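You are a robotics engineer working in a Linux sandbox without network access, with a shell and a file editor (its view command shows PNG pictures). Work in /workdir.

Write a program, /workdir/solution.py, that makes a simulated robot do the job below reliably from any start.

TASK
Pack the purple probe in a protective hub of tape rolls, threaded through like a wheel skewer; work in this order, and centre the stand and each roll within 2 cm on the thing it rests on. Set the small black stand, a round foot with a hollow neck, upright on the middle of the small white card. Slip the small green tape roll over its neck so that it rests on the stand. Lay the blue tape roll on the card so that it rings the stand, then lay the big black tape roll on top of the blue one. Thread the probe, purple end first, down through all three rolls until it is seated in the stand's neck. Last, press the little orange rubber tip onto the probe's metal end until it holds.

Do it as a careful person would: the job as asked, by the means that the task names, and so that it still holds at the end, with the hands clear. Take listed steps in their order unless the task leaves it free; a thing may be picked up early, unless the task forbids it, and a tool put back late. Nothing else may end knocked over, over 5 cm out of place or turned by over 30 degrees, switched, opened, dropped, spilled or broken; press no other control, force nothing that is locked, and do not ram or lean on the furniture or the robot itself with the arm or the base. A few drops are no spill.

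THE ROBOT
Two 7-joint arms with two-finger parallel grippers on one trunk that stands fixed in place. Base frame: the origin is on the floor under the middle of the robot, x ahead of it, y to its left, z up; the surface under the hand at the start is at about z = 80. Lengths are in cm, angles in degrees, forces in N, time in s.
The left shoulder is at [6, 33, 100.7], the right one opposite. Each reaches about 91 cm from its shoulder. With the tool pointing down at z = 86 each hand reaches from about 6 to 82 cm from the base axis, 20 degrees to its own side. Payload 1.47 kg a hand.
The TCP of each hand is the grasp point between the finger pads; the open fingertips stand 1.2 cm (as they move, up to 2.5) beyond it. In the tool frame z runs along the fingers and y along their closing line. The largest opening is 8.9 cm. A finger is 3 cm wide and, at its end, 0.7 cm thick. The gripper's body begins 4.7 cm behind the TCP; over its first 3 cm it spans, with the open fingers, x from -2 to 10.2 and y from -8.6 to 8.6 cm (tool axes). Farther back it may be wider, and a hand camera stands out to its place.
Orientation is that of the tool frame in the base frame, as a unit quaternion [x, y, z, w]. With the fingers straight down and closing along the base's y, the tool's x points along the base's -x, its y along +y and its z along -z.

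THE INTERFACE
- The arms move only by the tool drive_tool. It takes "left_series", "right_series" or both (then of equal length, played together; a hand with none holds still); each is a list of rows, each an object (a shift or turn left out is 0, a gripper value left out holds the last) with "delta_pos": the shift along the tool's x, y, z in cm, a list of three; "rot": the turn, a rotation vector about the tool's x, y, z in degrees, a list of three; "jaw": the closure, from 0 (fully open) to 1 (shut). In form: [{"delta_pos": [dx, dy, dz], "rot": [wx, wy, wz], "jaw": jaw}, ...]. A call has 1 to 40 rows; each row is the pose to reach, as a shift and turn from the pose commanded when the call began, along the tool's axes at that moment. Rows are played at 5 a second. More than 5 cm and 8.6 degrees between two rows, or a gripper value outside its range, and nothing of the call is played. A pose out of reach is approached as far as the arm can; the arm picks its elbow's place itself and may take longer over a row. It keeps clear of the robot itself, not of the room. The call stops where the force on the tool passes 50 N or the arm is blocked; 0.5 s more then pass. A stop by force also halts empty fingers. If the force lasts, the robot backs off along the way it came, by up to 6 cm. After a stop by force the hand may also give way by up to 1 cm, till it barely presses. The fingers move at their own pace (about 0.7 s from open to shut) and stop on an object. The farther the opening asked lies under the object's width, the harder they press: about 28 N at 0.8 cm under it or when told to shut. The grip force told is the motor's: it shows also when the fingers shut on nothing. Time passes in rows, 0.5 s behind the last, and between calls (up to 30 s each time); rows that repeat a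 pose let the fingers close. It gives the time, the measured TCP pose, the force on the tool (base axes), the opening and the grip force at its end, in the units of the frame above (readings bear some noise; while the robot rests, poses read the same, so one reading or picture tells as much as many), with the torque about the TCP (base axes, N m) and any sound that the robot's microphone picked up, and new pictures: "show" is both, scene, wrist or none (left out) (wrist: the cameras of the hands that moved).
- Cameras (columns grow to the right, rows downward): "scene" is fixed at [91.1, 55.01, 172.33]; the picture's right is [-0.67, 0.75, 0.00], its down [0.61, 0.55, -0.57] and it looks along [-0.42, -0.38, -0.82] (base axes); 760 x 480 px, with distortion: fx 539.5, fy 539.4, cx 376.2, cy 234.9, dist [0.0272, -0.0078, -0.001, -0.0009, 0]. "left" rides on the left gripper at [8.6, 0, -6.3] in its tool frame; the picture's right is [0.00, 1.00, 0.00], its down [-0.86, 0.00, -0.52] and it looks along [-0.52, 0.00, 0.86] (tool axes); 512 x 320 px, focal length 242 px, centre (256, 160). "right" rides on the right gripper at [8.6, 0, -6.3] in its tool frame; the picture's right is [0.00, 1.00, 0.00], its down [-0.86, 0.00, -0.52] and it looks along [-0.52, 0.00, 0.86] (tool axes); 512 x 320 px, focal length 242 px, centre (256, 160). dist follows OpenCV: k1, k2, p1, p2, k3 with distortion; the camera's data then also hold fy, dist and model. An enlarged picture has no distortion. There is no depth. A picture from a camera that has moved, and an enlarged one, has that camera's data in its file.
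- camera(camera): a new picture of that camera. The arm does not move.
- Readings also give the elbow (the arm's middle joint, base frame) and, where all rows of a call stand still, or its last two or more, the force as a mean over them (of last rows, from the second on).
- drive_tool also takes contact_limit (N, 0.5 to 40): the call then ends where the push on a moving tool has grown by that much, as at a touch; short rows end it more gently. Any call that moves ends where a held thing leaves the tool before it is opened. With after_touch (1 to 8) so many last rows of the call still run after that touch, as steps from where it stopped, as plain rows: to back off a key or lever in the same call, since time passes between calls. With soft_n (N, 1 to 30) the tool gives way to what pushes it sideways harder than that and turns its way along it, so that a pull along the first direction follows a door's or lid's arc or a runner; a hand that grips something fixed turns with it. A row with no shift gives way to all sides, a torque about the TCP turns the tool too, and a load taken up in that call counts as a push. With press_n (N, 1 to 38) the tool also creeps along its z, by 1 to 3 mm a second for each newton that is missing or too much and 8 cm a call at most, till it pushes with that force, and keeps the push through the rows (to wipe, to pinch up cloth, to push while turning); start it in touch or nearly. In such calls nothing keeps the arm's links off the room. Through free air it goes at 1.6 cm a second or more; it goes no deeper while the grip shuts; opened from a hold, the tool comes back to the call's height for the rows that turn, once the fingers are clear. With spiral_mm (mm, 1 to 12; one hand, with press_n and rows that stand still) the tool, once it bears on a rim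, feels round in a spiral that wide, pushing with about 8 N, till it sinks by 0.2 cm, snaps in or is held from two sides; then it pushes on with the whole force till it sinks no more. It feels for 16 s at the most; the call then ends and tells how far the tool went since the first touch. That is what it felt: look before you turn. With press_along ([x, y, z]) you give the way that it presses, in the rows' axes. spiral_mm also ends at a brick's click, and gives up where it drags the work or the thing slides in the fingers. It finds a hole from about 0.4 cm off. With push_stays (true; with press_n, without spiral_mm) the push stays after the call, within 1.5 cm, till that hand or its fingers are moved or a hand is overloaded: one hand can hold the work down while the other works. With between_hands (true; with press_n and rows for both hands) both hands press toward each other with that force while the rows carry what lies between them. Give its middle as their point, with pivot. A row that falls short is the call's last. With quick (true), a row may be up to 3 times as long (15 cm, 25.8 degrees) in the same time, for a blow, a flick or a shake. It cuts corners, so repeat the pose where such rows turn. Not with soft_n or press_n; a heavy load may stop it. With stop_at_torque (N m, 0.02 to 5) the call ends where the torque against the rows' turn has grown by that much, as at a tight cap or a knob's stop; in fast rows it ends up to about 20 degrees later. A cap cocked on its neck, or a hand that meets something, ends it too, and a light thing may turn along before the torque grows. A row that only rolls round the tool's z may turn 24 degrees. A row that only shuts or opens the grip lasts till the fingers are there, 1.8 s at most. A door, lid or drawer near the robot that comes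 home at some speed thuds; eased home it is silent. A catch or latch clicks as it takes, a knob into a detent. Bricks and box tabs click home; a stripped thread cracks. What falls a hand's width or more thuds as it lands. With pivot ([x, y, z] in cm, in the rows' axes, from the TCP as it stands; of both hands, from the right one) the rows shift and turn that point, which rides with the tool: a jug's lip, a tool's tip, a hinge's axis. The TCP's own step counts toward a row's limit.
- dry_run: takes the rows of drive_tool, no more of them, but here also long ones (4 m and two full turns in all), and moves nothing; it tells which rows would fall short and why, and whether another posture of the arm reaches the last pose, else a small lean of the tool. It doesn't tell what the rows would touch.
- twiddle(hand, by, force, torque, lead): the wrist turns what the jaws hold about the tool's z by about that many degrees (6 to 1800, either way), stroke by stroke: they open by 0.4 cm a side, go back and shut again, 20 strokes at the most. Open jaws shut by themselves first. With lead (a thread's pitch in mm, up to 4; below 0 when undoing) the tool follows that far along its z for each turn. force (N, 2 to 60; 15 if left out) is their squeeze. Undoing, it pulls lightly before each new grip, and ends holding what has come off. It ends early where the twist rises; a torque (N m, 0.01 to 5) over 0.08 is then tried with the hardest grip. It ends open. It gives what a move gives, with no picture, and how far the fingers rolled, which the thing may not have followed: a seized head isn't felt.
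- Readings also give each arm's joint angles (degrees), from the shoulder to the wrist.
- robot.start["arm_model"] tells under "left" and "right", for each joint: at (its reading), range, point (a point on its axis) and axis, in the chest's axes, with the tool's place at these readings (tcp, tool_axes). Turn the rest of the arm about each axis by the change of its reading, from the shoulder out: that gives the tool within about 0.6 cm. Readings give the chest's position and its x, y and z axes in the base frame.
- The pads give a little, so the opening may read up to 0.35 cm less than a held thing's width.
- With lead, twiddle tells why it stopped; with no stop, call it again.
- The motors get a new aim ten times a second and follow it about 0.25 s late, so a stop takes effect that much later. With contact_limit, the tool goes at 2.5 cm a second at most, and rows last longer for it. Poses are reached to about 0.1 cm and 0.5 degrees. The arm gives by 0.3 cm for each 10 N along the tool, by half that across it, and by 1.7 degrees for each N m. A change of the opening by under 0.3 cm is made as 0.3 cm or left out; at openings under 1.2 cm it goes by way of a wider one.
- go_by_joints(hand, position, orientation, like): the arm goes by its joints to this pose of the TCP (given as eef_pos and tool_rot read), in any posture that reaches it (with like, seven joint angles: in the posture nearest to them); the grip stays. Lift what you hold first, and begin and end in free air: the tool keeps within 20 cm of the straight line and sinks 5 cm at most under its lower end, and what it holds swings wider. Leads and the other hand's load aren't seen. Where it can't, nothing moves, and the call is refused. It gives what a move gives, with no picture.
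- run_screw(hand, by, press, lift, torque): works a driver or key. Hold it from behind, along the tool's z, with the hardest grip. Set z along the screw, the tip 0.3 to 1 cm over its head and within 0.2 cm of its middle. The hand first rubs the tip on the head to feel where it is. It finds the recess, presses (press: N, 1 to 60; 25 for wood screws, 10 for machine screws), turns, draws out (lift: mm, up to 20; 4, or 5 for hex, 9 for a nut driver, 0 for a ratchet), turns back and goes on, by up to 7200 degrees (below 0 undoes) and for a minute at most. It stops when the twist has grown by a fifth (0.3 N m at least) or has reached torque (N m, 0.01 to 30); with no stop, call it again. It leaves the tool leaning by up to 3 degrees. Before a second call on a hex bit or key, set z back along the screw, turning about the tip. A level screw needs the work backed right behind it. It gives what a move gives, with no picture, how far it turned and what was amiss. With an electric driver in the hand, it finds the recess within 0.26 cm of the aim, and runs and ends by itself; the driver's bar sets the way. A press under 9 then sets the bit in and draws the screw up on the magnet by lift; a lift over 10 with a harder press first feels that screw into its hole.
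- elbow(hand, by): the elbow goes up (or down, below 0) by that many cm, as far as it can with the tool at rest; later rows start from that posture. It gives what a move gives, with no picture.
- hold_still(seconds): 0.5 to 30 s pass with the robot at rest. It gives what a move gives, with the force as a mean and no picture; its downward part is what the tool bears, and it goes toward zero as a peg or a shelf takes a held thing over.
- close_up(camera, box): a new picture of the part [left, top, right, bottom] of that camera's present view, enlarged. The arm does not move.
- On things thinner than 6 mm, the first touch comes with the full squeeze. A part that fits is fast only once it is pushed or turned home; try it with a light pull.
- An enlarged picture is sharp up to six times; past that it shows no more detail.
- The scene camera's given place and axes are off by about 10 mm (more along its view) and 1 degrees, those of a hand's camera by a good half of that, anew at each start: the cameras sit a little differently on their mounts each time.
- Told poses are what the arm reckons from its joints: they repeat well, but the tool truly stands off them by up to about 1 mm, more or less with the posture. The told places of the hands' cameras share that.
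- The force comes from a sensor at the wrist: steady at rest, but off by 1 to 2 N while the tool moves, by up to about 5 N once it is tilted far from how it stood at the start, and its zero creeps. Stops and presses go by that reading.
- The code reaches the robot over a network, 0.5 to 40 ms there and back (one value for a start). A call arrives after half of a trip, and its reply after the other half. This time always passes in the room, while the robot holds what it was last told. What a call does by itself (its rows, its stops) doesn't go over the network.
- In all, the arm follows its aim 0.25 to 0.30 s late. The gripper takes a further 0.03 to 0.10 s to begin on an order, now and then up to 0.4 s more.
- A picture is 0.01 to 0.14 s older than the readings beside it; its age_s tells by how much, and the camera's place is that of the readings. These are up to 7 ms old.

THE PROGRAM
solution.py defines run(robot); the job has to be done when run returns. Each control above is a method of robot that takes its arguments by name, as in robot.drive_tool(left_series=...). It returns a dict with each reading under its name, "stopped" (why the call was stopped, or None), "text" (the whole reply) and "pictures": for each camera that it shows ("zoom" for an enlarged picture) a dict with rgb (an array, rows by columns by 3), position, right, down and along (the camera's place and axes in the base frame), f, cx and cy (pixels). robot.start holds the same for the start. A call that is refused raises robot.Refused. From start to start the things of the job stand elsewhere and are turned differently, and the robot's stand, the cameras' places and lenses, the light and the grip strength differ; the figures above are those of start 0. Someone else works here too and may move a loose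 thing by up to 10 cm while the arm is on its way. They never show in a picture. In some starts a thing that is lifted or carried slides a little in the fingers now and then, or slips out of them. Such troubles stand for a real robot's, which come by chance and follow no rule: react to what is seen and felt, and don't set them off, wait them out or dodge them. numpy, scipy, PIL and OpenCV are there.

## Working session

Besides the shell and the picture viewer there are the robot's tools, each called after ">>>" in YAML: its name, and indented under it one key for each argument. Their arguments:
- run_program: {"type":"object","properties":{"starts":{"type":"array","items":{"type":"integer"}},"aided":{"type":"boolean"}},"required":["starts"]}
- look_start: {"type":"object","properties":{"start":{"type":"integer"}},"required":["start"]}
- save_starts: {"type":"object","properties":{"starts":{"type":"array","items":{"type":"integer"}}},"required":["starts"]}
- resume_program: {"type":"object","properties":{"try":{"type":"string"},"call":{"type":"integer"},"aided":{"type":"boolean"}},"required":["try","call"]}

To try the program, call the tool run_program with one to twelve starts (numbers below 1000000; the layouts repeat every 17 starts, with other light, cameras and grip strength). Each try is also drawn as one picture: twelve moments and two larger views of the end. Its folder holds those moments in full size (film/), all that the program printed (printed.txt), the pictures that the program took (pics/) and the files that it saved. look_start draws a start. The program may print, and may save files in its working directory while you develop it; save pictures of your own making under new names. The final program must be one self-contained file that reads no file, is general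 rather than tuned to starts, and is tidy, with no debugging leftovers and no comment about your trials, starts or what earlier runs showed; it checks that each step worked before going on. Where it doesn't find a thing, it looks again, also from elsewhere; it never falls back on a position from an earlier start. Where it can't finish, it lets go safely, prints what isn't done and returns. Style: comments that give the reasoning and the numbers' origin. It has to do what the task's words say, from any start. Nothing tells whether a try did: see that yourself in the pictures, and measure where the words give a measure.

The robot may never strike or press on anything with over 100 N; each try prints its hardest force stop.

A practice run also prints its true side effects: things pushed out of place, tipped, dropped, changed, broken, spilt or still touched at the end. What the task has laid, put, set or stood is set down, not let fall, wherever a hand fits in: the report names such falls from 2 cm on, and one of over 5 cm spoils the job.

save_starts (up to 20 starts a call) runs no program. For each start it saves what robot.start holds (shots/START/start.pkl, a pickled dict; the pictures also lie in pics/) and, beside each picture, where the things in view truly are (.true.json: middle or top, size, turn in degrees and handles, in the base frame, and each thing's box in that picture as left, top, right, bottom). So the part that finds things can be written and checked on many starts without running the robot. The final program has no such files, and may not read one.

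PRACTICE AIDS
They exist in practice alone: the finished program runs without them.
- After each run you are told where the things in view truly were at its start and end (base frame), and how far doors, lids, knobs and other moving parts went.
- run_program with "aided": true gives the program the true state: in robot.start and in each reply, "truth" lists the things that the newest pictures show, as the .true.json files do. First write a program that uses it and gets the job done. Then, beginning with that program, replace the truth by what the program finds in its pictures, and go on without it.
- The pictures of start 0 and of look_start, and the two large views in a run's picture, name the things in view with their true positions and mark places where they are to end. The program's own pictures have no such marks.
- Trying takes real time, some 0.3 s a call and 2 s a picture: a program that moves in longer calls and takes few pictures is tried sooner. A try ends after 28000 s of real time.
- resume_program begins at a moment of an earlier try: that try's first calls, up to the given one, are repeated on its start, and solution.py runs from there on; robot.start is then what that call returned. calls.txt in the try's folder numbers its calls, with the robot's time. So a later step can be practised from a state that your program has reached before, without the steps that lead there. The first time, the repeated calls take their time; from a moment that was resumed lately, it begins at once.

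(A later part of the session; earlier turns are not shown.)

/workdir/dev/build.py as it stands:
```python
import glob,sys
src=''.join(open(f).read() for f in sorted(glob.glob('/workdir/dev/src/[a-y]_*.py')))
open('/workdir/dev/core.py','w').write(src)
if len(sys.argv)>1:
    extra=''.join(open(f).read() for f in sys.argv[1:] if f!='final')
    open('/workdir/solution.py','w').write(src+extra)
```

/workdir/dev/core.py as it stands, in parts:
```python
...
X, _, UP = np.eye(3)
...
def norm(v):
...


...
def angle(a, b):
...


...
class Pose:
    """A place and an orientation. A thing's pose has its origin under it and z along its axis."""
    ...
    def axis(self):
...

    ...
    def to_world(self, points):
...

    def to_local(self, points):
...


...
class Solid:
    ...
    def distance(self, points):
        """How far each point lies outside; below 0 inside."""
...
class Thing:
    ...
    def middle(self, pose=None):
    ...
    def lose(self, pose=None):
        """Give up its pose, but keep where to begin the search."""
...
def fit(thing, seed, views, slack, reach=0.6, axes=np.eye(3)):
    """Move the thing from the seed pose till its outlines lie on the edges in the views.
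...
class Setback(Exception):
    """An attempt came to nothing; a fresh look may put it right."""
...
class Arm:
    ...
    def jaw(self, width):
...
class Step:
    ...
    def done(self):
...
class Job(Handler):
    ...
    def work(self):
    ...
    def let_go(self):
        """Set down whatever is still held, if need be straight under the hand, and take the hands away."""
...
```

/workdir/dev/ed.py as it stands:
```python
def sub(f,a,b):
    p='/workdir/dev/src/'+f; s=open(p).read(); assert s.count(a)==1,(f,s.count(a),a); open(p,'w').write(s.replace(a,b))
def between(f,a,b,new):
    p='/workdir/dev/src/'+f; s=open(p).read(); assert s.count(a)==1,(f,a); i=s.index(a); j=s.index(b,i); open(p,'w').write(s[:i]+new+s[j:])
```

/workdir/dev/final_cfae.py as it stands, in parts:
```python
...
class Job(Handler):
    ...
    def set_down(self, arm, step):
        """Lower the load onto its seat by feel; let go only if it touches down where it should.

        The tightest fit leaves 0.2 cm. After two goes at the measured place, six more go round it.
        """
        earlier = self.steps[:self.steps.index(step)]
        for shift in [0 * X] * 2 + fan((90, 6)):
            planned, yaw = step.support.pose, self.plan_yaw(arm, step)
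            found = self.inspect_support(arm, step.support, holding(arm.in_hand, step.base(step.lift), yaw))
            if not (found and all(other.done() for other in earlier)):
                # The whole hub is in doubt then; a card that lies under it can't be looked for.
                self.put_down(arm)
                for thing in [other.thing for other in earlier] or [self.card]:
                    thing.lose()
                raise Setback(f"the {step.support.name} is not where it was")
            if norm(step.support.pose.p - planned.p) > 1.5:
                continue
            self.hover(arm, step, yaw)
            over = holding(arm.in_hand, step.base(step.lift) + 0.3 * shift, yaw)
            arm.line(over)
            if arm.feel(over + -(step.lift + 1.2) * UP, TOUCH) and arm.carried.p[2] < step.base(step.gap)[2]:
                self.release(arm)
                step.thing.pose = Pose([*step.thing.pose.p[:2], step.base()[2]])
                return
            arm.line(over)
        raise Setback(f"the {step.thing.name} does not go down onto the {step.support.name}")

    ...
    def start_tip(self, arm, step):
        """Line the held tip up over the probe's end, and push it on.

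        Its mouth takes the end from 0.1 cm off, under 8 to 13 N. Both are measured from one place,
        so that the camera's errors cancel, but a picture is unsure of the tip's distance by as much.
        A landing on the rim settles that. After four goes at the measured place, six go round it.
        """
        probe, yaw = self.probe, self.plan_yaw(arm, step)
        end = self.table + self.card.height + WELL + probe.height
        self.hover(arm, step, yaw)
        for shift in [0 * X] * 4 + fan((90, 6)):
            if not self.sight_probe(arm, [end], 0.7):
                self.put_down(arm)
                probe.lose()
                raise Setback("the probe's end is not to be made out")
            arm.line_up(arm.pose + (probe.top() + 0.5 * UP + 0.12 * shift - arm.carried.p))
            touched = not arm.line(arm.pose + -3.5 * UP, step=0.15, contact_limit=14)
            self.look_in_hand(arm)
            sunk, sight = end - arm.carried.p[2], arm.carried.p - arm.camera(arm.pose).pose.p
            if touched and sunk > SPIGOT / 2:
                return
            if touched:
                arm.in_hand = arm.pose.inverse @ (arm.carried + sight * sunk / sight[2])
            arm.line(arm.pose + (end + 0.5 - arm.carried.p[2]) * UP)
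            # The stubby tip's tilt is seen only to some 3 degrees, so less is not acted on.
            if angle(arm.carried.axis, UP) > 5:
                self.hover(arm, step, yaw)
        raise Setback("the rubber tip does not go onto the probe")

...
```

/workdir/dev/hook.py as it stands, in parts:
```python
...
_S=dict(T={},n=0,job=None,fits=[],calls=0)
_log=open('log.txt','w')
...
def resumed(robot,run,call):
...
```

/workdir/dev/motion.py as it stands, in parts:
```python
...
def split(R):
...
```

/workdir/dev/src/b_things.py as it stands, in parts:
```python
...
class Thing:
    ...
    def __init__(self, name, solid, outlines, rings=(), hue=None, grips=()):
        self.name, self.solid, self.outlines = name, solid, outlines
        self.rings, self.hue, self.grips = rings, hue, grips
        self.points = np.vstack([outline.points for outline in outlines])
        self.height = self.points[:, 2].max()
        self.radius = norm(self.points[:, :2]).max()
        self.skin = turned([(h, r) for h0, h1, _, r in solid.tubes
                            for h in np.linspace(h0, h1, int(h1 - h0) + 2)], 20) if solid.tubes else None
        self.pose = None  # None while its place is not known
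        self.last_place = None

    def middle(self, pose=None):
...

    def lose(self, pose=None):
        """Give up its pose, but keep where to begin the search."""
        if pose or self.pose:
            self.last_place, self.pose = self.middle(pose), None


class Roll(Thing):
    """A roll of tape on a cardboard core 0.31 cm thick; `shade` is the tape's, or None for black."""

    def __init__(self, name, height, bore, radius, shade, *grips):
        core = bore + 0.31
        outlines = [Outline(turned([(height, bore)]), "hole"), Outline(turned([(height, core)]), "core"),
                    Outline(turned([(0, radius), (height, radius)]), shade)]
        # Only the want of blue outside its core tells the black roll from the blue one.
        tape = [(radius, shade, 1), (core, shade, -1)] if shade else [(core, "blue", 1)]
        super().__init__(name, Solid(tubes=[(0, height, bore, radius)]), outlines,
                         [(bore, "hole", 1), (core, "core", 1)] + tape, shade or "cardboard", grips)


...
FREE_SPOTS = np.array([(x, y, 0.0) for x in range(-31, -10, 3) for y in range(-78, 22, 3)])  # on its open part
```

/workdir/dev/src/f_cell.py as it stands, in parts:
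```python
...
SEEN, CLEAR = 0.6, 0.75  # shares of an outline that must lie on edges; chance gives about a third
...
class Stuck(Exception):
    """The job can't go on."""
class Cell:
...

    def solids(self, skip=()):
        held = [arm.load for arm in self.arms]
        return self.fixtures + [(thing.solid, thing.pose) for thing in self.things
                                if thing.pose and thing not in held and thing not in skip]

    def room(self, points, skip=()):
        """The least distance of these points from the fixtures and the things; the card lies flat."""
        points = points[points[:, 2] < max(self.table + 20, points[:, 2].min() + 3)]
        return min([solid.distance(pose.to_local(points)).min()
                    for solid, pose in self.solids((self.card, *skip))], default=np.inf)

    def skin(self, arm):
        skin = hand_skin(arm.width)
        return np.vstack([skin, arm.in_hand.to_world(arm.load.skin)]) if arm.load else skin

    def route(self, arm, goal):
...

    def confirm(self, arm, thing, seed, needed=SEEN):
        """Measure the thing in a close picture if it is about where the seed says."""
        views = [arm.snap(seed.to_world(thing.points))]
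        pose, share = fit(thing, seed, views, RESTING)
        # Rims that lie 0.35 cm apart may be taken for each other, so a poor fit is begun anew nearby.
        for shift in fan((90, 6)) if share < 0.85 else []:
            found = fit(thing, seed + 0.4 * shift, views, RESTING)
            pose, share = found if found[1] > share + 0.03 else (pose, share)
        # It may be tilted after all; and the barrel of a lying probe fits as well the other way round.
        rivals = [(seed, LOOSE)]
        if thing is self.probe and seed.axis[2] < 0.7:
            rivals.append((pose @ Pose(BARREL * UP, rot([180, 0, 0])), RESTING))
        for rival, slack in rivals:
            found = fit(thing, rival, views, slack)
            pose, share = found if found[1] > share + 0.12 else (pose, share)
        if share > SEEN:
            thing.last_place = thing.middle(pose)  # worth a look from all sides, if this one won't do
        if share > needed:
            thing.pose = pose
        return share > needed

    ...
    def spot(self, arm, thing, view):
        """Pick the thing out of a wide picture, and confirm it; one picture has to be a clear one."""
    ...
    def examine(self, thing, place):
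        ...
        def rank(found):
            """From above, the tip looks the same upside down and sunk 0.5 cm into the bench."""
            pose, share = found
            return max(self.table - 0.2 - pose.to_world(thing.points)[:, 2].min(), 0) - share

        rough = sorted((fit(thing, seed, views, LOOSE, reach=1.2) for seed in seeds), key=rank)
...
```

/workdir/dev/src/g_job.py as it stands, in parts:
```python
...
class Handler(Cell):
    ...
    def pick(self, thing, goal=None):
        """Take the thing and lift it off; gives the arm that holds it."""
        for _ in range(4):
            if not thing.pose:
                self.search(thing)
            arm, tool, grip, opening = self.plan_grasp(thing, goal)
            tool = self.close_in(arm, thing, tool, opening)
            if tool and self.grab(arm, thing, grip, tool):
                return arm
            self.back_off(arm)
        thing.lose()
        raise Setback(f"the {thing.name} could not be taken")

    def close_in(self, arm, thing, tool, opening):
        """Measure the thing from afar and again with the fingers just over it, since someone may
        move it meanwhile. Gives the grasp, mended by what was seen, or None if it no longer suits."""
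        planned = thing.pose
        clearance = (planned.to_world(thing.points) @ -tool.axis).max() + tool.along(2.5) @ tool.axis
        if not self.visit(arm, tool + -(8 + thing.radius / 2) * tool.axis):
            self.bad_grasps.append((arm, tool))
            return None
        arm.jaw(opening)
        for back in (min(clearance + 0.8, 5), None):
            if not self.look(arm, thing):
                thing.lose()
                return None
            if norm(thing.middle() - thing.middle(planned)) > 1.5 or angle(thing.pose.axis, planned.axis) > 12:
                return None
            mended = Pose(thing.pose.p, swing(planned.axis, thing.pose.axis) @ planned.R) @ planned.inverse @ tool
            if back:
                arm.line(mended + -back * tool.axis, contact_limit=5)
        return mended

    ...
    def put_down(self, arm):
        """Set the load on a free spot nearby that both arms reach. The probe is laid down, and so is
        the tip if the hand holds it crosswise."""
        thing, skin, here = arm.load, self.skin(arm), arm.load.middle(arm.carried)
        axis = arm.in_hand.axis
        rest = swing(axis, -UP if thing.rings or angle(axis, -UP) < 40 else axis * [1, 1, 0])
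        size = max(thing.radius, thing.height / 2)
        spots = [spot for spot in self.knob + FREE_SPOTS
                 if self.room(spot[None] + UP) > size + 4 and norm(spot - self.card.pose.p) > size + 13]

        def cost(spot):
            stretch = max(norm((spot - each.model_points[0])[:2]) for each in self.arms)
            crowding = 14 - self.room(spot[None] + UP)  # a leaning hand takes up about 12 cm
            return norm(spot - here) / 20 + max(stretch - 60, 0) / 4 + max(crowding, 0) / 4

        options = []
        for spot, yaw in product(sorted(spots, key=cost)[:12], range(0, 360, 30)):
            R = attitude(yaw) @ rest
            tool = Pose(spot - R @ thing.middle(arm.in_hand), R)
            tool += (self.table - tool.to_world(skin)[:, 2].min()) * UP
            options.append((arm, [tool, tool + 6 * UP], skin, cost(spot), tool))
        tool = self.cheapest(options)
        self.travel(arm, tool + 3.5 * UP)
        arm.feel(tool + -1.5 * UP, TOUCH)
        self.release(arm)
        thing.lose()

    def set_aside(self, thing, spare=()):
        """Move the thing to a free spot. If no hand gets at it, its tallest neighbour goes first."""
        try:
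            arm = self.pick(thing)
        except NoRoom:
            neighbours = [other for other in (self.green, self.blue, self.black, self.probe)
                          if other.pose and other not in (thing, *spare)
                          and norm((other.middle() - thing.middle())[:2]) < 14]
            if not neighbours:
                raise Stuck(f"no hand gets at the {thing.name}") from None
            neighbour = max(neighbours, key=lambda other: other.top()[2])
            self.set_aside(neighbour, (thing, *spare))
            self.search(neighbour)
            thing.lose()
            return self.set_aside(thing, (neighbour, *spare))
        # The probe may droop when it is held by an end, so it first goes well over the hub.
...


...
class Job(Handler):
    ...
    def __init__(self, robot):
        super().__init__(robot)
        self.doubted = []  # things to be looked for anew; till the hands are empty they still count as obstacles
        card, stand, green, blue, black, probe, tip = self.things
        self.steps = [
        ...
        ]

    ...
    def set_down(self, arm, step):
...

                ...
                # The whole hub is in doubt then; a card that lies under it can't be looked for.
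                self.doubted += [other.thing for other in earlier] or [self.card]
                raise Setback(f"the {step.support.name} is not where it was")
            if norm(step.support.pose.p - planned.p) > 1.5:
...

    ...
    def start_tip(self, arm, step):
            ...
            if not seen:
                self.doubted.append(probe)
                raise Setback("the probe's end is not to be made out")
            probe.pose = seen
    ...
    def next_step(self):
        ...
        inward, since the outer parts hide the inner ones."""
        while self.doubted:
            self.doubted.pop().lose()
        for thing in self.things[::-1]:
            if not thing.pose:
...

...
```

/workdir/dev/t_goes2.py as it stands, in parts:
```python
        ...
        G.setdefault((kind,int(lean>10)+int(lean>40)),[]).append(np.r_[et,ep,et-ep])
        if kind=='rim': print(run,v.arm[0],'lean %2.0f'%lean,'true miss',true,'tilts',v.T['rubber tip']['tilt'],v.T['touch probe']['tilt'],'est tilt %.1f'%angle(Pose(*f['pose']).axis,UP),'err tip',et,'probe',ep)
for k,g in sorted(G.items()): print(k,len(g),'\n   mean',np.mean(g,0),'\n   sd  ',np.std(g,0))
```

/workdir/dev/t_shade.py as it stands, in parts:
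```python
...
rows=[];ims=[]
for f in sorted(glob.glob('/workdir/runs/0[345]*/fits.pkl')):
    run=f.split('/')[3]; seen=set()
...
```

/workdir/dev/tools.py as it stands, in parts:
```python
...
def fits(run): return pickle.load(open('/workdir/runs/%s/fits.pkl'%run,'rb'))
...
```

View /workdir/pics/a.png

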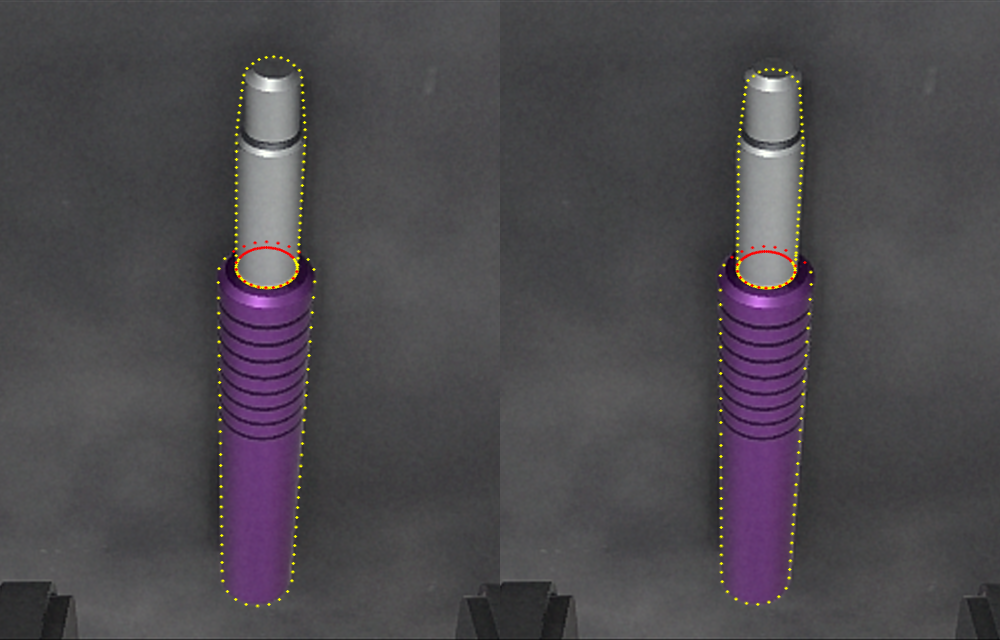

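```bash
cd /workdir/dev; cat > t_loose.py <<'E'
from tools import *
n=0;near=[]
for f in sorted(glob.glob('/workdir/runs/0[345]*/fits.pkl')):
    run=f.split('/')[3]; G={}
    for F in fits(run):
        if F['who']=='confirm': G.setdefault((F['n'],F['name']),[]).append(F)
    for (k,name),fs in G.items():
        th=BY[name]; L=[F for F in fs if F['slack'][3]>5]
        if not L: continue
        i=fs.index(L[0]) if False else [j for j,F in enumerate(fs) if F['slack'][3]>5][0]
        best=max(fs[:i],key=lambda F:F['q']); n+=1
        gain=L[0]['q']-best['q']; p=Pose(*L[0]['pose']); b=Pose(*best['pose'])
        if gain>0.06 and L[0]['q']>0.6:
            print(run,k,name,'q %.2f -> %.2f'%(best['q'],L[0]['q']),'low %.2f'%(p.to_world(th.points)[:,2].min()),'dz %.2f'%(th.middle(p)-th.middle(b))[2],'dxy %.2f'%norm((th.middle(p)-th.middle(b))[:2]),'tilt %.1f'%angle(p.axis,b.axis),'WON' if gain>0.12 else '')
print(n)
E
python3 t_loose.py
```

```text
030_start0 25 probe q 0.88 -> 0.94 low 78.92 dz -0.89 dxy 0.89 tilt 2.7 
030_start0 36 card q 0.82 -> 1.00 low 79.95 dz -0.12 dxy 0.02 tilt 0.4 WON
030_start0 56 blue roll q 0.44 -> 0.99 low 80.01 dz 1.54 dxy 0.27 tilt 16.9 WON
030_start15 5 card q 0.50 -> 1.00 low 78.38 dz -1.63 dxy 0.43 tilt 0.8 WON
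030_start8 5 card q 0.50 -> 1.00 low 79.31 dz -0.75 dxy 0.10 tilt 0.6 WON
030_start8 50 stand q 0.43 -> 0.88 low 80.18 dz 1.09 dxy 1.12 tilt 18.2 WON
030_start8 103 probe q 0.80 -> 0.89 low 80.28 dz -0.61 dxy 1.01 tilt 4.4 
031_start110 5 card q 0.61 -> 1.00 low 79.64 dz -0.39 dxy 0.08 tilt 0.6 WON
031_start111 5 card q 0.59 -> 0.90 low 79.52 dz -0.50 dxy 0.19 tilt 1.1 WON
031_start111 36 stand q 0.79 -> 0.86 low 80.04 dz 0.07 dxy 0.17 tilt 0.8 
031_start111 58 probe q 0.87 -> 0.93 low 80.83 dz -0.07 dxy 0.06 tilt 1.0 
031_start112 5 card q 0.57 -> 0.75 low 80.45 dz 0.39 dxy 0.17 tilt 0.4 WON
031_start112 6 card q 0.57 -> 0.75 low 80.46 dz 0.40 dxy 0.17 tilt 0.4 WON
031_start112 7 card q 0.57 -> 0.75 low 80.46 dz 0.40 dxy 0.17 tilt 0.4 WON
031_start112 10 card q 0.50 -> 1.00 low 80.53 dz 0.47 dxy 0.09 tilt 0.3 WON
031_start113 3 card q 0.51 -> 1.00 low 80.77 dz 0.68 dxy 0.34 tilt 0.1 WON
031_start113 47 probe q 0.84 -> 0.92 low 79.52 dz -0.44 dxy 0.67 tilt 1.2 
031_start113 50 probe q 0.80 -> 0.90 low 80.70 dz -0.20 dxy 0.24 tilt 1.4 
031_start114 5 card q 0.51 -> 0.91 low 79.52 dz -0.50 dxy 0.14 tilt 0.6 WON
031_start115 3 card q 0.51 -> 1.00 low 79.61 dz -0.41 dxy 0.25 tilt 0.7 WON
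031_start115 50 probe q 0.81 -> 0.89 low 80.72 dz -0.16 dxy 0.18 tilt 0.6 
031_start116 50 probe q 0.86 -> 0.92 low 80.79 dz -0.12 dxy 0.06 tilt 1.3 
031_start117 5 card q 0.81 -> 1.00 low 80.24 dz 0.20 dxy 0.03 tilt 0.6 WON
031_start117 31 stand q 0.68 -> 0.86 low 79.96 dz 0.02 dxy 0.03 tilt 2.1 WON
031_start117 81 probe q 0.87 -> 0.95 low 79.64 dz -0.30 dxy 0.44 tilt 1.6 
033_start114 5 card q 0.52 -> 0.91 low 79.54 dz -0.49 dxy 0.14 tilt 0.6 WON
033_start115 3 card q 0.51 -> 1.00 low 79.61 dz -0.41 dxy 0.25 tilt 0.7 WON
033_start115 26 probe q 0.88 -> 0.95 low 78.97 dz -0.77 dxy 0.33 tilt 2.0 
033_start117 5 card q 0.81 -> 1.00 low 80.27 dz 0.22 dxy 0.04 tilt 0.4 WON
033_start117 30 stand q 0.67 -> 0.88 low 79.97 dz 0.02 dxy 0.04 tilt 2.2 WON
033_start13 3 card q 0.53 -> 1.00 low 81.26 dz 1.18 dxy 0.96 tilt 0.3 WON
033_start13 22 blue roll q 0.54 -> 0.96 low 80.27 dz 0.36 dxy 0.14 tilt 0.8 WON
033_start13 28 stand q 0.85 -> 0.92 low 79.98 dz 0.04 dxy 0.11 tilt 0.9 
033_start13 29 card q 0.77 -> 0.97 low 80.03 dz 0.03 dxy 0.03 tilt 0.6 WON
033_start13 36 blue roll q 0.55 -> 1.00 low 80.04 dz -0.27 dxy 0.06 tilt 0.6 WON
033_start13 79 rubber tip q 0.86 -> 1.00 low 92.22 dz -0.27 dxy 0.16 tilt 2.8 WON
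033_start15 5 card q 0.50 -> 1.00 low 78.39 dz -1.63 dxy 0.42 tilt 0.7 WON
033_start15 52 probe q 0.85 -> 0.94 low 80.59 dz -0.28 dxy 0.40 tilt 1.0 
034_start117 5 card q 0.81 -> 1.00 low 80.25 dz 0.21 dxy 0.03 tilt 0.5 WON
034_start117 31 stand q 0.71 -> 0.87 low 79.97 dz 0.02 dxy 0.03 tilt 2.0 WON
044_start118 5 card q 0.60 -> 1.00 low 80.41 dz 0.38 dxy 0.03 tilt 0.6 WON
044_start118 43 blue roll q 0.55 -> 1.00 low 80.12 dz 0.75 dxy 0.16 tilt 6.9 WON
044_start120 3 card q 0.53 -> 1.00 low 80.53 dz 0.45 dxy 0.36 tilt 0.3 WON
044_start121 5 card q 0.54 -> 0.86 low 79.46 dz -0.52 dxy 0.20 tilt 1.0 WON
044_start121 22 stand q 0.71 -> 0.79 low 80.09 dz 0.11 dxy 0.04 tilt 1.1 
044_start121 46 stand q 0.69 -> 0.76 low 79.55 dz -0.32 dxy 0.34 tilt 3.0 
044_start121 95 probe q 0.79 -> 0.91 low 80.70 dz -0.22 dxy 0.23 tilt 0.7 WON
044_start122 3 card q 0.51 -> 1.00 low 80.75 dz 0.70 dxy 0.40 tilt 0.4 WON
044_start123 8 card q 0.70 -> 0.83 low 79.69 dz -0.36 dxy 0.30 tilt 0.4 WON
044_start124 3 card q 0.51 -> 1.00 low 80.40 dz 0.37 dxy 0.13 tilt 0.6 WON
044_start126 3 card q 0.51 -> 1.00 low 80.35 dz 0.33 dxy 0.18 tilt 0.7 WON
044_start127 52 probe q 0.89 -> 0.95 low 80.68 dz -0.20 dxy 0.18 tilt 1.3 
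044_start129 5 card q 0.57 -> 0.74 low 79.81 dz -0.24 dxy 0.09 tilt 0.4 WON
044_start129 6 card q 0.57 -> 0.74 low 79.81 dz -0.24 dxy 0.09 tilt 0.4 WON
044_start129 7 card q 0.57 -> 0.74 low 79.81 dz -0.23 dxy 0.09 tilt 0.4 WON
046_start134 5 card q 0.50 -> 1.00 low 80.81 dz 0.84 dxy 0.43 tilt 1.1 WON
046_start134 29 black roll q 0.64 -> 0.90 low 80.27 dz 0.24 dxy 0.10 tilt 0.5 WON
046_start134 30 stand q 0.75 -> 0.85 low 80.04 dz 0.06 dxy 0.17 tilt 1.4 
046_start134 31 stand q 0.63 -> 0.87 low 79.98 dz 0.05 dxy 0.09 tilt 3.2 WON
046_start134 44 black roll q 0.65 -> 0.87 low 80.13 dz -0.15 dxy 0.04 tilt 0.3 WON
046_start134 53 probe q 0.87 -> 0.95 low 80.76 dz -0.20 dxy 0.20 tilt 1.4 
046_start140 3 card q 0.51 -> 1.00 low 80.66 dz 0.65 dxy 0.62 tilt 0.7 WON
046_start142 5 card q 0.57 -> 0.80 low 79.70 dz -0.34 dxy 0.31 tilt 0.5 WON
046_start143 3 card q 0.52 -> 1.00 low 81.21 dz 1.19 dxy 0.71 tilt 0.7 WON
046_start144 3 card q 0.85 -> 1.00 low 80.22 dz 0.22 dxy 0.14 tilt 0.8 WON
046_start144 50 probe q 0.90 -> 0.97 low 80.66 dz -0.21 dxy 0.22 tilt 0.9 
046_start145 3 card q 0.51 -> 1.00 low 80.47 dz 0.45 dxy 0.17 tilt 0.6 WON
046_start146 5 card q 0.55 -> 0.74 low 78.59 dz -1.46 dxy 0.52 tilt 0.5 WON
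046_start146 6 card q 0.55 -> 0.74 low 78.59 dz -1.46 dxy 0.51 tilt 0.5 WON
046_start146 7 card q 0.55 -> 0.74 low 78.59 dz -1.46 dxy 0.52 tilt 0.5 WON
046_start146 10 card q 0.49 -> 1.00 low 78.68 dz -1.36 dxy 0.27 tilt 0.5 WON
046_start147 57 probe q 0.80 -> 0.91 low 80.78 dz -0.08 dxy 0.12 tilt 1.2 
046_start149 3 card q 0.53 -> 1.00 low 80.76 dz 0.73 dxy 0.65 tilt 0.6 WON
046_start149 50 probe q 0.84 -> 0.91 low 80.72 dz -0.13 dxy 0.13 tilt 1.5 
046_start150 3 card q 0.51 -> 1.00 low 80.56 dz 0.54 dxy 0.22 tilt 0.7 WON
046_start151 28 stand q 0.67 -> 0.88 low 79.95 dz 0.03 dxy 0.06 tilt 2.5 WON
049_start165 222 probe q 0.80 -> 0.88 low 80.76 dz -0.08 dxy 0.11 tilt 1.0 
050_start176 55 probe q 0.87 -> 0.94 low 80.66 dz -0.20 dxy 0.30 tilt 1.8 
050_start177 3 card q 0.51 -> 1.00 low 80.79 dz 0.75 dxy 0.46 tilt 0.5 WON
050_start178 5 card q 0.79 -> 1.00 low 79.73 dz -0.25 dxy 0.05 tilt 0.9 WON
050_start180 5 card q 0.51 -> 0.72 low 79.59 dz -0.46 dxy 0.18 tilt 0.4 WON
050_start180 6 card q 0.54 -> 0.72 low 79.59 dz -0.46 dxy 0.18 tilt 0.4 WON
050_start180 7 card q 0.53 -> 0.72 low 79.59 dz -0.46 dxy 0.18 tilt 0.3 WON
050_start180 10 card q 0.54 -> 1.00 low 79.50 dz -0.53 dxy 0.07 tilt 0.5 WON
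050_start180 57 probe q 0.83 -> 0.93 low 80.75 dz -0.13 dxy 0.15 tilt 0.9 
050_start181 5 card q 0.50 -> 0.88 low 79.74 dz -0.27 dxy 0.06 tilt 0.9 WON
050_start182 4 card q 0.75 -> 1.00 low 80.40 dz 0.37 dxy 0.19 tilt 0.7 WON
050_start182 51 probe q 0.82 -> 0.92 low 80.62 dz -0.27 dxy 0.35 tilt 0.6 
050_start183 3 card q 0.86 -> 1.00 low 80.29 dz 0.22 dxy 0.20 tilt 0.3 WON
050_start183 26 probe q 0.82 -> 0.91 low 78.91 dz -0.86 dxy 0.42 tilt 1.8 
050_start184 12 card q 0.82 -> 1.00 low 80.36 dz 0.25 dxy 0.05 tilt 0.1 WON
050_start185 5 card q 0.56 -> 1.00 low 80.42 dz 0.41 dxy 0.22 tilt 0.7 WON
050_start185 30 stand q 0.66 -> 0.88 low 79.86 dz 0.01 dxy 0.00 tilt 2.5 WON
050_start186 5 card q 0.50 -> 1.00 low 78.68 dz -1.35 dxy 0.06 tilt 0.6 WON
050_start186 64 probe q 0.85 -> 0.93 low 80.80 dz -0.09 dxy 0.11 tilt 1.0 
051_start124 3 card q 0.51 -> 1.00 low 80.41 dz 0.38 dxy 0.14 tilt 0.6 WON
051_start124 54 probe q 0.85 -> 0.93 low 80.63 dz -0.27 dxy 0.30 tilt 1.3 
051_start126 3 card q 0.51 -> 1.00 low 80.35 dz 0.33 dxy 0.18 tilt 0.7 WON
051_start16 5 card q 0.50 -> 1.00 low 81.17 dz 1.14 dxy 0.53 tilt 0.6 WON
051_start183 3 card q 0.86 -> 1.00 low 80.29 dz 0.21 dxy 0.20 tilt 0.3 WON
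051_start183 83 probe q 0.84 -> 0.94 low 80.53 dz -0.31 dxy 0.25 tilt 2.7 
051_start183 91 rubber tip q 0.92 -> 1.00 low 92.53 dz 0.55 dxy 0.36 tilt 0.9 
051_start183 92 rubber tip q 0.90 -> 1.00 low 92.59 dz 0.59 dxy 0.38 tilt 0.5 
051_start183 93 rubber tip q 0.70 -> 1.00 low 92.53 dz 0.54 dxy 0.56 tilt 1.2 WON
051_start20 3 card q 0.51 -> 1.00 low 79.61 dz -0.46 dxy 0.34 tilt 0.3 WON
052_start183 1 rubber tip q 0.88 -> 1.00 low 92.59 dz 0.59 dxy 0.38 tilt 0.5 
052_start183 2 rubber tip q 0.70 -> 1.00 low 92.55 dz 0.56 dxy 0.58 tilt 1.0 WON
053_start16 5 card q 0.51 -> 1.00 low 81.17 dz 1.14 dxy 0.45 tilt 0.6 WON
053_start183 3 card q 0.86 -> 1.00 low 80.29 dz 0.22 dxy 0.20 tilt 0.3 WON
053_start187 3 card q 0.51 -> 1.00 low 79.57 dz -0.45 dxy 0.27 tilt 0.7 WON
053_start188 3 card q 0.81 -> 1.00 low 80.32 dz 0.24 dxy 0.20 tilt 0.2 WON
053_start189 10 card q 0.60 -> 1.00 low 79.36 dz -0.68 dxy 0.12 tilt 0.6 WON
053_start189 27 stand q 0.70 -> 0.85 low 80.10 dz 0.17 dxy 0.05 tilt 1.2 WON
053_start189 62 probe q 0.86 -> 0.96 low 80.70 dz -0.19 dxy 0.18 tilt 1.0 
053_start190 3 card q 0.88 -> 1.00 low 80.38 dz 0.35 dxy 0.30 tilt 0.7 WON
053_start191 3 card q 0.51 -> 1.00 low 80.66 dz 0.60 dxy 0.40 tilt 0.4 WON
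053_start191 50 probe q 0.82 -> 0.90 low 80.75 dz -0.11 dxy 0.08 tilt 1.7 
053_start192 3 card q 0.81 -> 1.00 low 80.21 dz 0.18 dxy 0.09 tilt 0.7 WON
055_start194 50 probe q 0.82 -> 0.90 low 80.72 dz -0.12 dxy 0.11 tilt 1.3 
055_start195 5 card q 0.50 -> 1.00 low 79.34 dz -0.70 dxy 0.10 tilt 0.6 WON
055_start196 32 stand q 0.80 -> 0.87 low 80.10 dz 0.05 dxy 0.14 tilt 0.7 
055_start196 68 probe q 0.92 -> 0.99 low 80.86 dz -0.10 dxy 0.07 tilt 1.4 
055_start198 5 card q 0.50 -> 0.86 low 78.86 dz -1.16 dxy 0.32 tilt 1.0 WON
055_start199 3 card q 0.92 -> 1.00 low 80.11 dz 0.08 dxy 0.04 tilt 0.7 
055_start201 54 probe q 0.87 -> 0.95 low 80.80 dz -0.11 dxy 0.10 tilt 1.2 
055_start202 5 card q 0.50 -> 1.00 low 79.39 dz -0.64 dxy 0.08 tilt 0.5 WON
055_start202 30 stand q 0.67 -> 0.88 low 79.96 dz 0.03 dxy 0.05 tilt 2.4 WON
055_start203 5 card q 0.81 -> 1.00 low 80.37 dz 0.29 dxy 0.04 tilt 0.3 WON
055_start204 3 card q 0.71 -> 1.00 low 79.83 dz -0.19 dxy 0.13 tilt 0.6 WON
055_start204 54 probe q 0.82 -> 0.94 low 79.24 dz -0.68 dxy 0.72 tilt 2.0 
055_start204 55 probe q 0.87 -> 0.95 low 79.65 dz 0.36 dxy 0.55 tilt 1.1 
2756
```

```bash
cd /workdir/dev; python3 - <<'EOF'
from ed import *
sub('f_cell.py','''            found = fit(thing, rival, views, slack)
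            pose, share = found if found[1] > share + 0.12 else (pose, share)
''','''            found = fit(thing, rival, views, slack)
            # The card is seen before the camera is calibrated, so it alone may seem to lie too low.
            if found[1] > share + 0.12 and (thing is self.card or not self.sunk(thing, found[0])):
                pose, share = found
''')
sub('f_cell.py','''    def confirm(self, arm, thing, seed, needed=SEEN):''','''    def sunk(self, thing, pose):
        """How far that pose puts the thing into the bench, beyond the 0.2 cm that a measure may err.
        Edges that merge with the dark bench make a thing seem smaller, and so farther away."""
        return max(self.table - 0.2 - pose.to_world(thing.points)[:, 2].min(), 0)

    def confirm(self, arm, thing, seed, needed=SEEN):''')
sub('f_cell.py','''            return max(self.table - 0.2 - pose.to_world(thing.points)[:, 2].min(), 0) - share
''','''            return self.sunk(thing, pose) - share
''')
sub('g_job.py','''            arm.jaw(opening)
            self.bad_grasps.append((arm, tool))
            return False
''','''            arm.jaw(opening)
            self.bad_grasps.append((arm, tool))
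            thing.lose()
            return False
''')
sub('g_job.py','''                raise Stuck(f"no hand gets at the {thing.name}") from None
''','''                thing.lose()
                raise Setback(f"no hand gets at the {thing.name}") from None
''')
EOF
cd ..; grep -c "grab" runs/0[45]*/log.txt | head -0; for f in runs/0[2345]*/log.txt; do awk -v f=$f '/> grab/{g=$0} /-> False/{ if(g!=""){print f, g; } } /-> /{g=""}' $f; done | sed 's/  */ /g'
```

```text
runs/026_start7/log.txt 391.1 c200 > grab right probe 
runs/026_start7/log.txt 409.9 c209 > grab right probe 
runs/027_start0/log.txt 811.0 c433 > grab right blue roll 
runs/027_start0/log.txt 823.4 c441 > grab right blue roll 
runs/027_start0/log.txt 835.6 c449 > grab right blue roll 
runs/027_start0/log.txt 847.9 c457 > grab right blue roll 
runs/027_start0/log.txt 865.8 c468 > grab right blue roll 
runs/027_start0/log.txt 878.7 c476 > grab right blue roll 
runs/027_start0/log.txt 891.2 c484 > grab right blue roll 
runs/027_start0/log.txt 903.3 c492 > grab right blue roll 
runs/027_start0/log.txt 930.1 c504 > grab left blue roll 
runs/027_start0/log.txt 949.4 c514 > grab right blue roll 
runs/027_start0/log.txt 961.9 c522 > grab right blue roll 
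runs/027_start0/log.txt 974.6 c530 > grab right blue roll 
runs/027_start0/log.txt 1001.7 c542 > grab left blue roll 
runs/027_start0/log.txt 1014.5 c550 > grab left blue roll 
runs/027_start0/log.txt 1027.1 c558 > grab left blue roll 
runs/027_start0/log.txt 1039.9 c566 > grab left blue roll 
runs/027_start0/log.txt 1071.3 c580 > grab left blue roll 
runs/027_start0/log.txt 1092.3 c590 > grab right blue roll 
runs/027_start0/log.txt 1105.1 c598 > grab right blue roll 
runs/027_start0/log.txt 1127.3 c608 > grab left blue roll 
runs/027_start0/log.txt 1159.5 c623 > grab left blue roll 
runs/027_start0/log.txt 1173.7 c631 > grab left blue roll 
runs/027_start0/log.txt 1187.8 c639 > grab left blue roll 
runs/027_start0/log.txt 1200.1 c647 > grab left blue roll 
runs/027_start0/log.txt 1231.3 c661 > grab right blue roll 
runs/027_start0/log.txt 1256.8 c671 > grab left blue roll 
runs/027_start0/log.txt 1278.1 c681 > grab right blue roll 
runs/027_start0/log.txt 1299.1 c691 > grab left blue roll 
runs/027_start0/log.txt 1331.7 c705 > grab left blue roll 
runs/027_start0/log.txt 1344.6 c713 > grab left blue roll 
runs/027_start0/log.txt 1364.2 c723 > grab right blue roll 
runs/027_start0/log.txt 1384.3 c733 > grab left blue roll 
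runs/027_start0/log.txt 1416.3 c748 > grab left blue roll 
runs/027_start0/log.txt 1430.7 c756 > grab left blue roll 
runs/027_start0/log.txt 1453.1 c766 > grab right blue roll 
runs/027_start0/log.txt 1466.1 c774 > grab right blue roll 
runs/027_start0/log.txt 1484.9 c786 > grab right blue roll 
runs/027_start0/log.txt 1497.9 c794 > grab right blue roll 
runs/027_start0/log.txt 1512.9 c802 > grab right blue roll 
runs/027_start0/log.txt 1535.5 c811 > grab right blue roll 
runs/027_start0/log.txt 1557.7 c822 > grab right blue roll 
runs/027_start0/log.txt 1570.5 c830 > grab right blue roll 
runs/027_start0/log.txt 1584.5 c838 > grab right blue roll 
runs/027_start0/log.txt 1598.7 c846 > grab right blue roll 
runs/031_start117/log.txt 144.6 c75 > grab left green roll 
runs/046_start147/log.txt 148.1 c73 > grab left green roll 
runs/055_start204/log.txt 296.2 c149 > grab left probe 
```

```bash
cd /workdir/dev; python3 - <<'EOF'
from ed import *
sub('b_things.py','''        self.last_place = None
''','''        self.last_place = None  # where to begin the search then
        self.last_pose = None  # how it last stood, if it may still stand so
''')
between('b_things.py','    def lose(self, pose=None):','\n\nclass Roll','''    def lose(self, dropped_at=None):
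        """Give up its pose, because it is in doubt or because the thing fell from that one."""
        if dropped_at or self.pose:
            self.last_place, self.last_pose = self.middle(dropped_at), None if dropped_at else self.pose
            self.pose = None
''')
between('f_cell.py','    def solids(self, skip=()):','    def skin(self, arm):','''    def solids(self, skip=()):
        """The fixtures and the things at rest, each with its pose."""
        skip = [*skip, *(arm.load for arm in self.arms)]
        return self.fixtures + [(thing.solid, thing.pose) for thing in self.things if thing.pose and thing not in skip]

    def room(self, points, skip=()):
        """The least distance of these points from the fixtures and the things, even from those whose
        place is in doubt. The card lies flat."""
        skip, points = (self.card, *skip), points[points[:, 2] < max(self.table + 20, points[:, 2].min() + 3)]
        doubtful = [(thing.solid, thing.last_pose) for thing in self.things
                    if thing.last_pose and not thing.pose and thing not in skip]
        return min([solid.distance(pose.to_local(points)).min() for solid, pose in self.solids(skip) + doubtful],
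                   default=np.inf)

''')
sub('g_job.py','''        self.doubted = []  # things to be looked for anew; till the hands are empty they still count as obstacles
''','')
sub('g_job.py','''                self.doubted += [other.thing for other in earlier] or [self.card]
''','''                for thing in [other.thing for other in earlier] or [self.card]:
                    thing.lose()
''')
sub('g_job.py','''                self.doubted.append(probe)
''','''                probe.lose()
''')
sub('g_job.py','''        while self.doubted:
            self.doubted.pop().lose()
''','')
sub('g_job.py','''        size = max(thing.radius, thing.height / 2)
        spots = [spot for spot in self.knob + FREE_SPOTS
                 if self.room(spot[None] + UP) > size + 4 and norm(spot - self.card.pose.p) > size + 13]
''','''        size, hub = max(thing.radius, thing.height / 2), self.card.pose or self.card.last_pose
        spots = [spot for spot in self.knob + FREE_SPOTS
                 if self.room(spot[None] + UP) > size + 4 and norm(spot - hub.p) > size + 13]
''')
EOF
grep -n "doubted\|\.lose(" src/*.py
```

```text
src/e_arm.py:221:            thing.lose(self.carried)
src/f_cell.py:370:            self.card.lose()
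src/g_job.py:86:        thing.lose()
src/g_job.py:100:                thing.lose()
src/g_job.py:118:            thing.lose()
src/g_job.py:185:        thing.lose()
src/g_job.py:196:                thing.lose()
src/g_job.py:201:            thing.lose()
src/g_job.py:315:                    thing.lose()
src/g_job.py:347:        thing.lose()
src/g_job.py:374:                probe.lose()
src/g_job.py:419:        self.tip.lose()
src/g_job.py:445:            step.thing.lose()
```

```bash
cd /workdir/dev; cat > x_res.py <<'E'
def run(robot):
    job=resumed(robot,'055_start204',142)
    job.survey=lambda: None
    try:
        job.work(); print([s.done() for s in job.steps])
    finally:
        job.let_go(); _pickle.dump(_S['fits'],open('fits.pkl','wb')); _log.close()
E
python3 build.py hook.py x_res.py; cat ends.py; python3 ends.py 055
```

```text
import sys,glob,cv2,numpy as np,re
ims=[]
for r in sorted(sum((glob.glob('/workdir/runs/'+p+'*') for p in sys.argv[1:]),[])):
    im=cv2.imread(sorted(glob.glob(r+'/film/*'))[-1]); h,w=im.shape[:2]; g=im.astype(float)
    p=cv2.GaussianBlur(np.minimum(g[...,0],g[...,2])-g[...,1],(0,0),2); y,x=np.unravel_index(p.argmax(),p.shape); cx,cy=x/w,y/h+0.03
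    c=cv2.getRectSubPix(im,(int(w*.14),int(w*.17)),(cx*w,cy*h-0.01*h)); c=cv2.resize(c,(170,206),interpolation=cv2.INTER_CUBIC); c=(255*(c/255)**.7).astype(np.uint8)
    cv2.putText(c,r.split('/')[-1],(3,14),0,.45,(0,255,255),1); ims.append(c)
n=min(9,len(ims)); ims+=[ims[0]*0]*(-len(ims)%n)
cv2.imwrite('/workdir/pics/a.png',np.vstack([np.hstack(ims[i:i+n]) for i in range(0,len(ims),n)]))
```

>>> resume_program:
  try: "055_start204"
  call: 142

```text
start 204: the program ran to its end; ended at 378 s after 49 calls; force stops 0; side effects: none; picture: runs/056_start204/film.png
truly, at the start (base frame, cm): probe stand middle [69.8, 9.5, 82.7], turned -131.0 degrees; test log card middle [55.7, 7.7, 80.0], turned 77.0 degrees; insulating tape middle [49.7, 24.5, 80.9], turned 8.0 degrees; masking tape middle [60.2, 51.9, 81.2], turned -163.0 degrees; duct tape middle [45.9, -38.3, 82.4], turned 57.0 degrees; touch probe middle [45.6, -10.0, 80.8], turned -90.0 degrees; probe stand well top [69.8, 9.5, 80.8], turned -131.0 degrees; rubber tip middle [63.0, -2.0, 81.1], turned -90.0 degrees; meter switch middle [71.3, -16.7, 85.7], turned to 60.0 degrees (shut 0.0, open 60.0); log button middle [68.7, -23.5, 85.2], slid to -0.0 (shut 0.0, open 0.4); tare button middle [72.5, -21.3, 85.2], slid to -0.0 (shut 0.0, open 0.4)
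truly, at the end (base frame, cm): probe stand middle [55.8, 7.7, 82.8], turned -124.0 degrees; test log card middle [55.7, 7.7, 80.0], turned 77.0 degrees; insulating tape middle [55.7, 8.0, 82.3], turned 11.0 degrees; masking tape middle [55.7, 7.4, 81.3], turned -160.0 degrees; duct tape middle [55.7, 7.8, 85.0], turned 59.0 degrees; touch probe middle [55.7, 7.7, 87.3], turned -33.0 degrees; probe stand well top [55.8, 7.7, 80.9], turned -124.0 degrees
truly, parts that move: meter switch turns from 0 (shut) to 60 (open) degrees: 60 at the start, 60 to 60 on the way, 60 at the end; log button slides from 0 (shut) to 4 (open) mm: -0 at the start, -0 to -0 on the way, -0 at the end; tare button slides from 0 (shut) to 4 (open) mm: -0 at the start, -0 to -0 on the way, -0 at the end; turntable turns from 0 (shut) to 90 (open) degrees: 90 at the start, 90 to 90 on the way, 90 at the end; force plate slides from 0 (shut) to 0 (open) mm: -0 at the start, -0 to -0 on the way, -0 at the end; stop knob slides from 0 (shut) to 8 (open) mm: 0 at the start, 0 to 0 on the way, 0 at the end; plus jog button slides from 0 (shut) to 4 (open) mm: -0 at the start, -0 to -0 on the way, -0 at the end; minus jog button slides from 0 (shut) to 4 (open) mm: -0 at the start, -0 to -0 on the way, -0 at the end
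seat the probe in the neck: done
press the rubber tip onto the probe: done
[np.True_, np.True_, np.True_, np.True_, np.True_, np.True_]
```

View /workdir/pics/a.png

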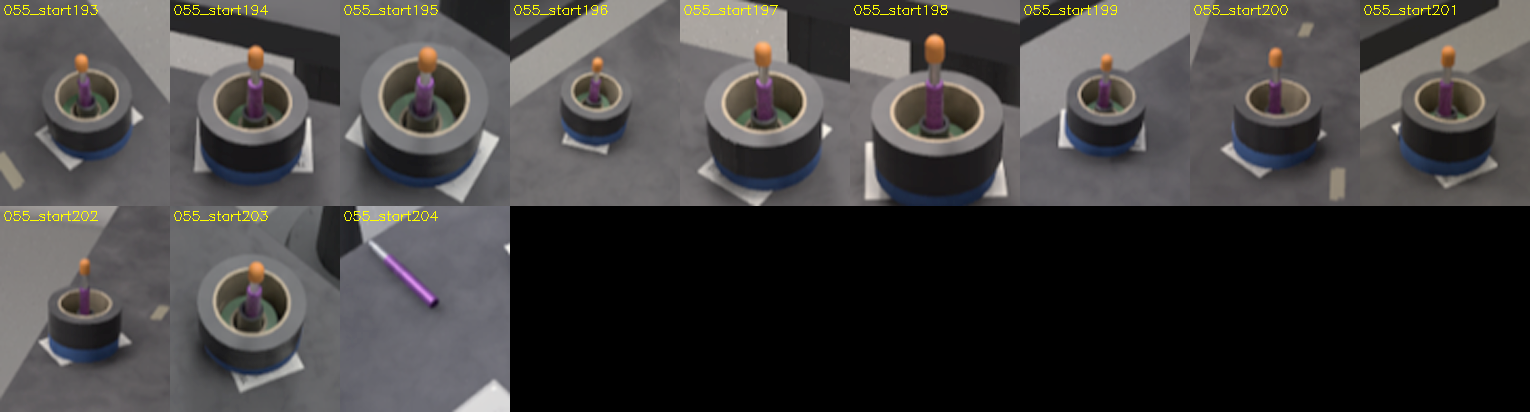

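```bash
cd /workdir/dev; cat > x_res.py <<'E'
def run(robot):
    job=resumed(robot,'055_start204',55)
    job.survey=lambda: None
    once=set()
    def first(k):
        if k in once: return False
        once.add(k); print('  inject',k); return True
    ins=job.inspect_support
    job.inspect_support=lambda arm,s,h: ins(arm,s,h) and not (s in (job.card,job.blue) and first('support '+s.name))
    sp=job.sight_probe
    job.sight_probe=lambda *a: None if first('probe end') else sp(*a)
    gr=job.grab
    def grab(arm,thing,grip,tool):
        if thing in (job.green,job.probe) and first('grab '+thing.name):
            import copy; grip=copy.copy(grip); grip.width+=1
        return gr(arm,thing,grip,tool)
    job.grab=grab
    cf=job.confirm
    def confirm(arm,thing,seed,needed=SEEN):
        if thing is job.probe and seed.axis[2]>0.9 and first('seated probe'): return False
        return cf(arm,thing,seed,needed)
    job.confirm=confirm
    try:
        job.work(); print([s.done() for s in job.steps])
    finally:
        job.let_go(); _pickle.dump(_S['fits'],open('fits.pkl','wb')); _log.close()
E
python3 build.py hook.py x_res.py
```

```text
(no output)
```

>>> resume_program:
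  try: "055_start204"
  call: 55

```text
start 204: the program crashed; ended at 906 s after 408 calls; force stops 0; side effects: probe/cap on the floor; picture: runs/057_start204/film.png
truly, at the start (base frame, cm): probe stand middle [69.8, 9.5, 82.7], turned -131.0 degrees; test log card middle [55.7, 7.7, 80.0], turned 77.0 degrees; insulating tape middle [49.7, 24.5, 80.9], turned 8.0 degrees; masking tape middle [60.2, 51.9, 81.2], turned -163.0 degrees; duct tape middle [45.9, -38.3, 82.4], turned 57.0 degrees; touch probe middle [45.6, -10.0, 80.8], turned -90.0 degrees; probe stand well top [69.8, 9.5, 80.8], turned -131.0 degrees; rubber tip middle [63.0, -2.0, 81.1], turned -90.0 degrees; meter switch middle [71.3, -16.7, 85.7], turned to 60.0 degrees (shut 0.0, open 60.0); log button middle [68.7, -23.5, 85.2], slid to -0.0 (shut 0.0, open 0.4); tare button middle [72.5, -21.3, 85.2], slid to -0.0 (shut 0.0, open 0.4)
truly, at the end (base frame, cm): probe stand middle [55.7, 7.7, 82.8], turned -122.0 degrees; test log card middle [55.7, 7.7, 80.0], turned 77.0 degrees; insulating tape middle [55.8, 8.0, 82.3], turned 5.0 degrees; masking tape middle [55.8, 7.3, 81.3], turned -157.0 degrees; duct tape middle [55.9, 7.7, 85.0], turned 44.0 degrees; touch probe middle [55.6, 7.7, 87.3], turned -15.0 degrees
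truly, parts that move: meter switch turns from 0 (shut) to 60 (open) degrees: 60 at the start, 60 to 60 on the way, 60 at the end; log button slides from 0 (shut) to 4 (open) mm: -0 at the start, -0 to -0 on the way, -0 at the end; tare button slides from 0 (shut) to 4 (open) mm: -0 at the start, -0 to -0 on the way, -0 at the end; turntable turns from 0 (shut) to 90 (open) degrees: 90 at the start, 90 to 90 on the way, 90 at the end; force plate slides from 0 (shut) to 0 (open) mm: -0 at the start, -0 to -0 on the way, -0 at the end; stop knob slides from 0 (shut) to 8 (open) mm: 0 at the start, 0 to 0 on the way, 0 at the end; plus jog button slides from 0 (shut) to 4 (open) mm: -0 at the start, -0 to -0 on the way, -0 at the end; minus jog button slides from 0 (shut) to 4 (open) mm: -0 at the start, -0 to -0 on the way, -0 at the end
  inject support card
the card is not where it was; trying again
set the stand on the card: done
  inject grab green roll
slip the green roll over its neck: done
lay the blue roll round the stand: done
  inject support blue roll
the blue roll is not where it was; trying again
lay the black roll on the blue one: done
  inject grab probe
  inject seated probe
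seat the probe in the neck: not yet
  inject probe end
the probe's end is not to be made out; trying again
the rubber tip slipped out of the fingers; trying again
the rubber tip slipped out of the fingers; trying again
Traceback (most recent call last):
  File "solution.py", line 1807, in run
    job.work(); print([s.done() for s in job.steps])
    ~~~~~~~~^^
  File "solution.py", line 1667, in work
    step = self.next_step()
  File "solution.py", line 1641, in next_step
    self.search(thing)
    ~~~~~~~~~~~^^^^^^^
  File "solution.py", line 1749, in g
    try: r=f(s,*a,**k)
           ~^^^^^^^^^^
  File "solution.py", line 1106, in search
    raise Stuck(f"the {thing.name} is nowhere to be seen")
<run_path>.Stuck: the rubber tip is nowhere to be seen
```

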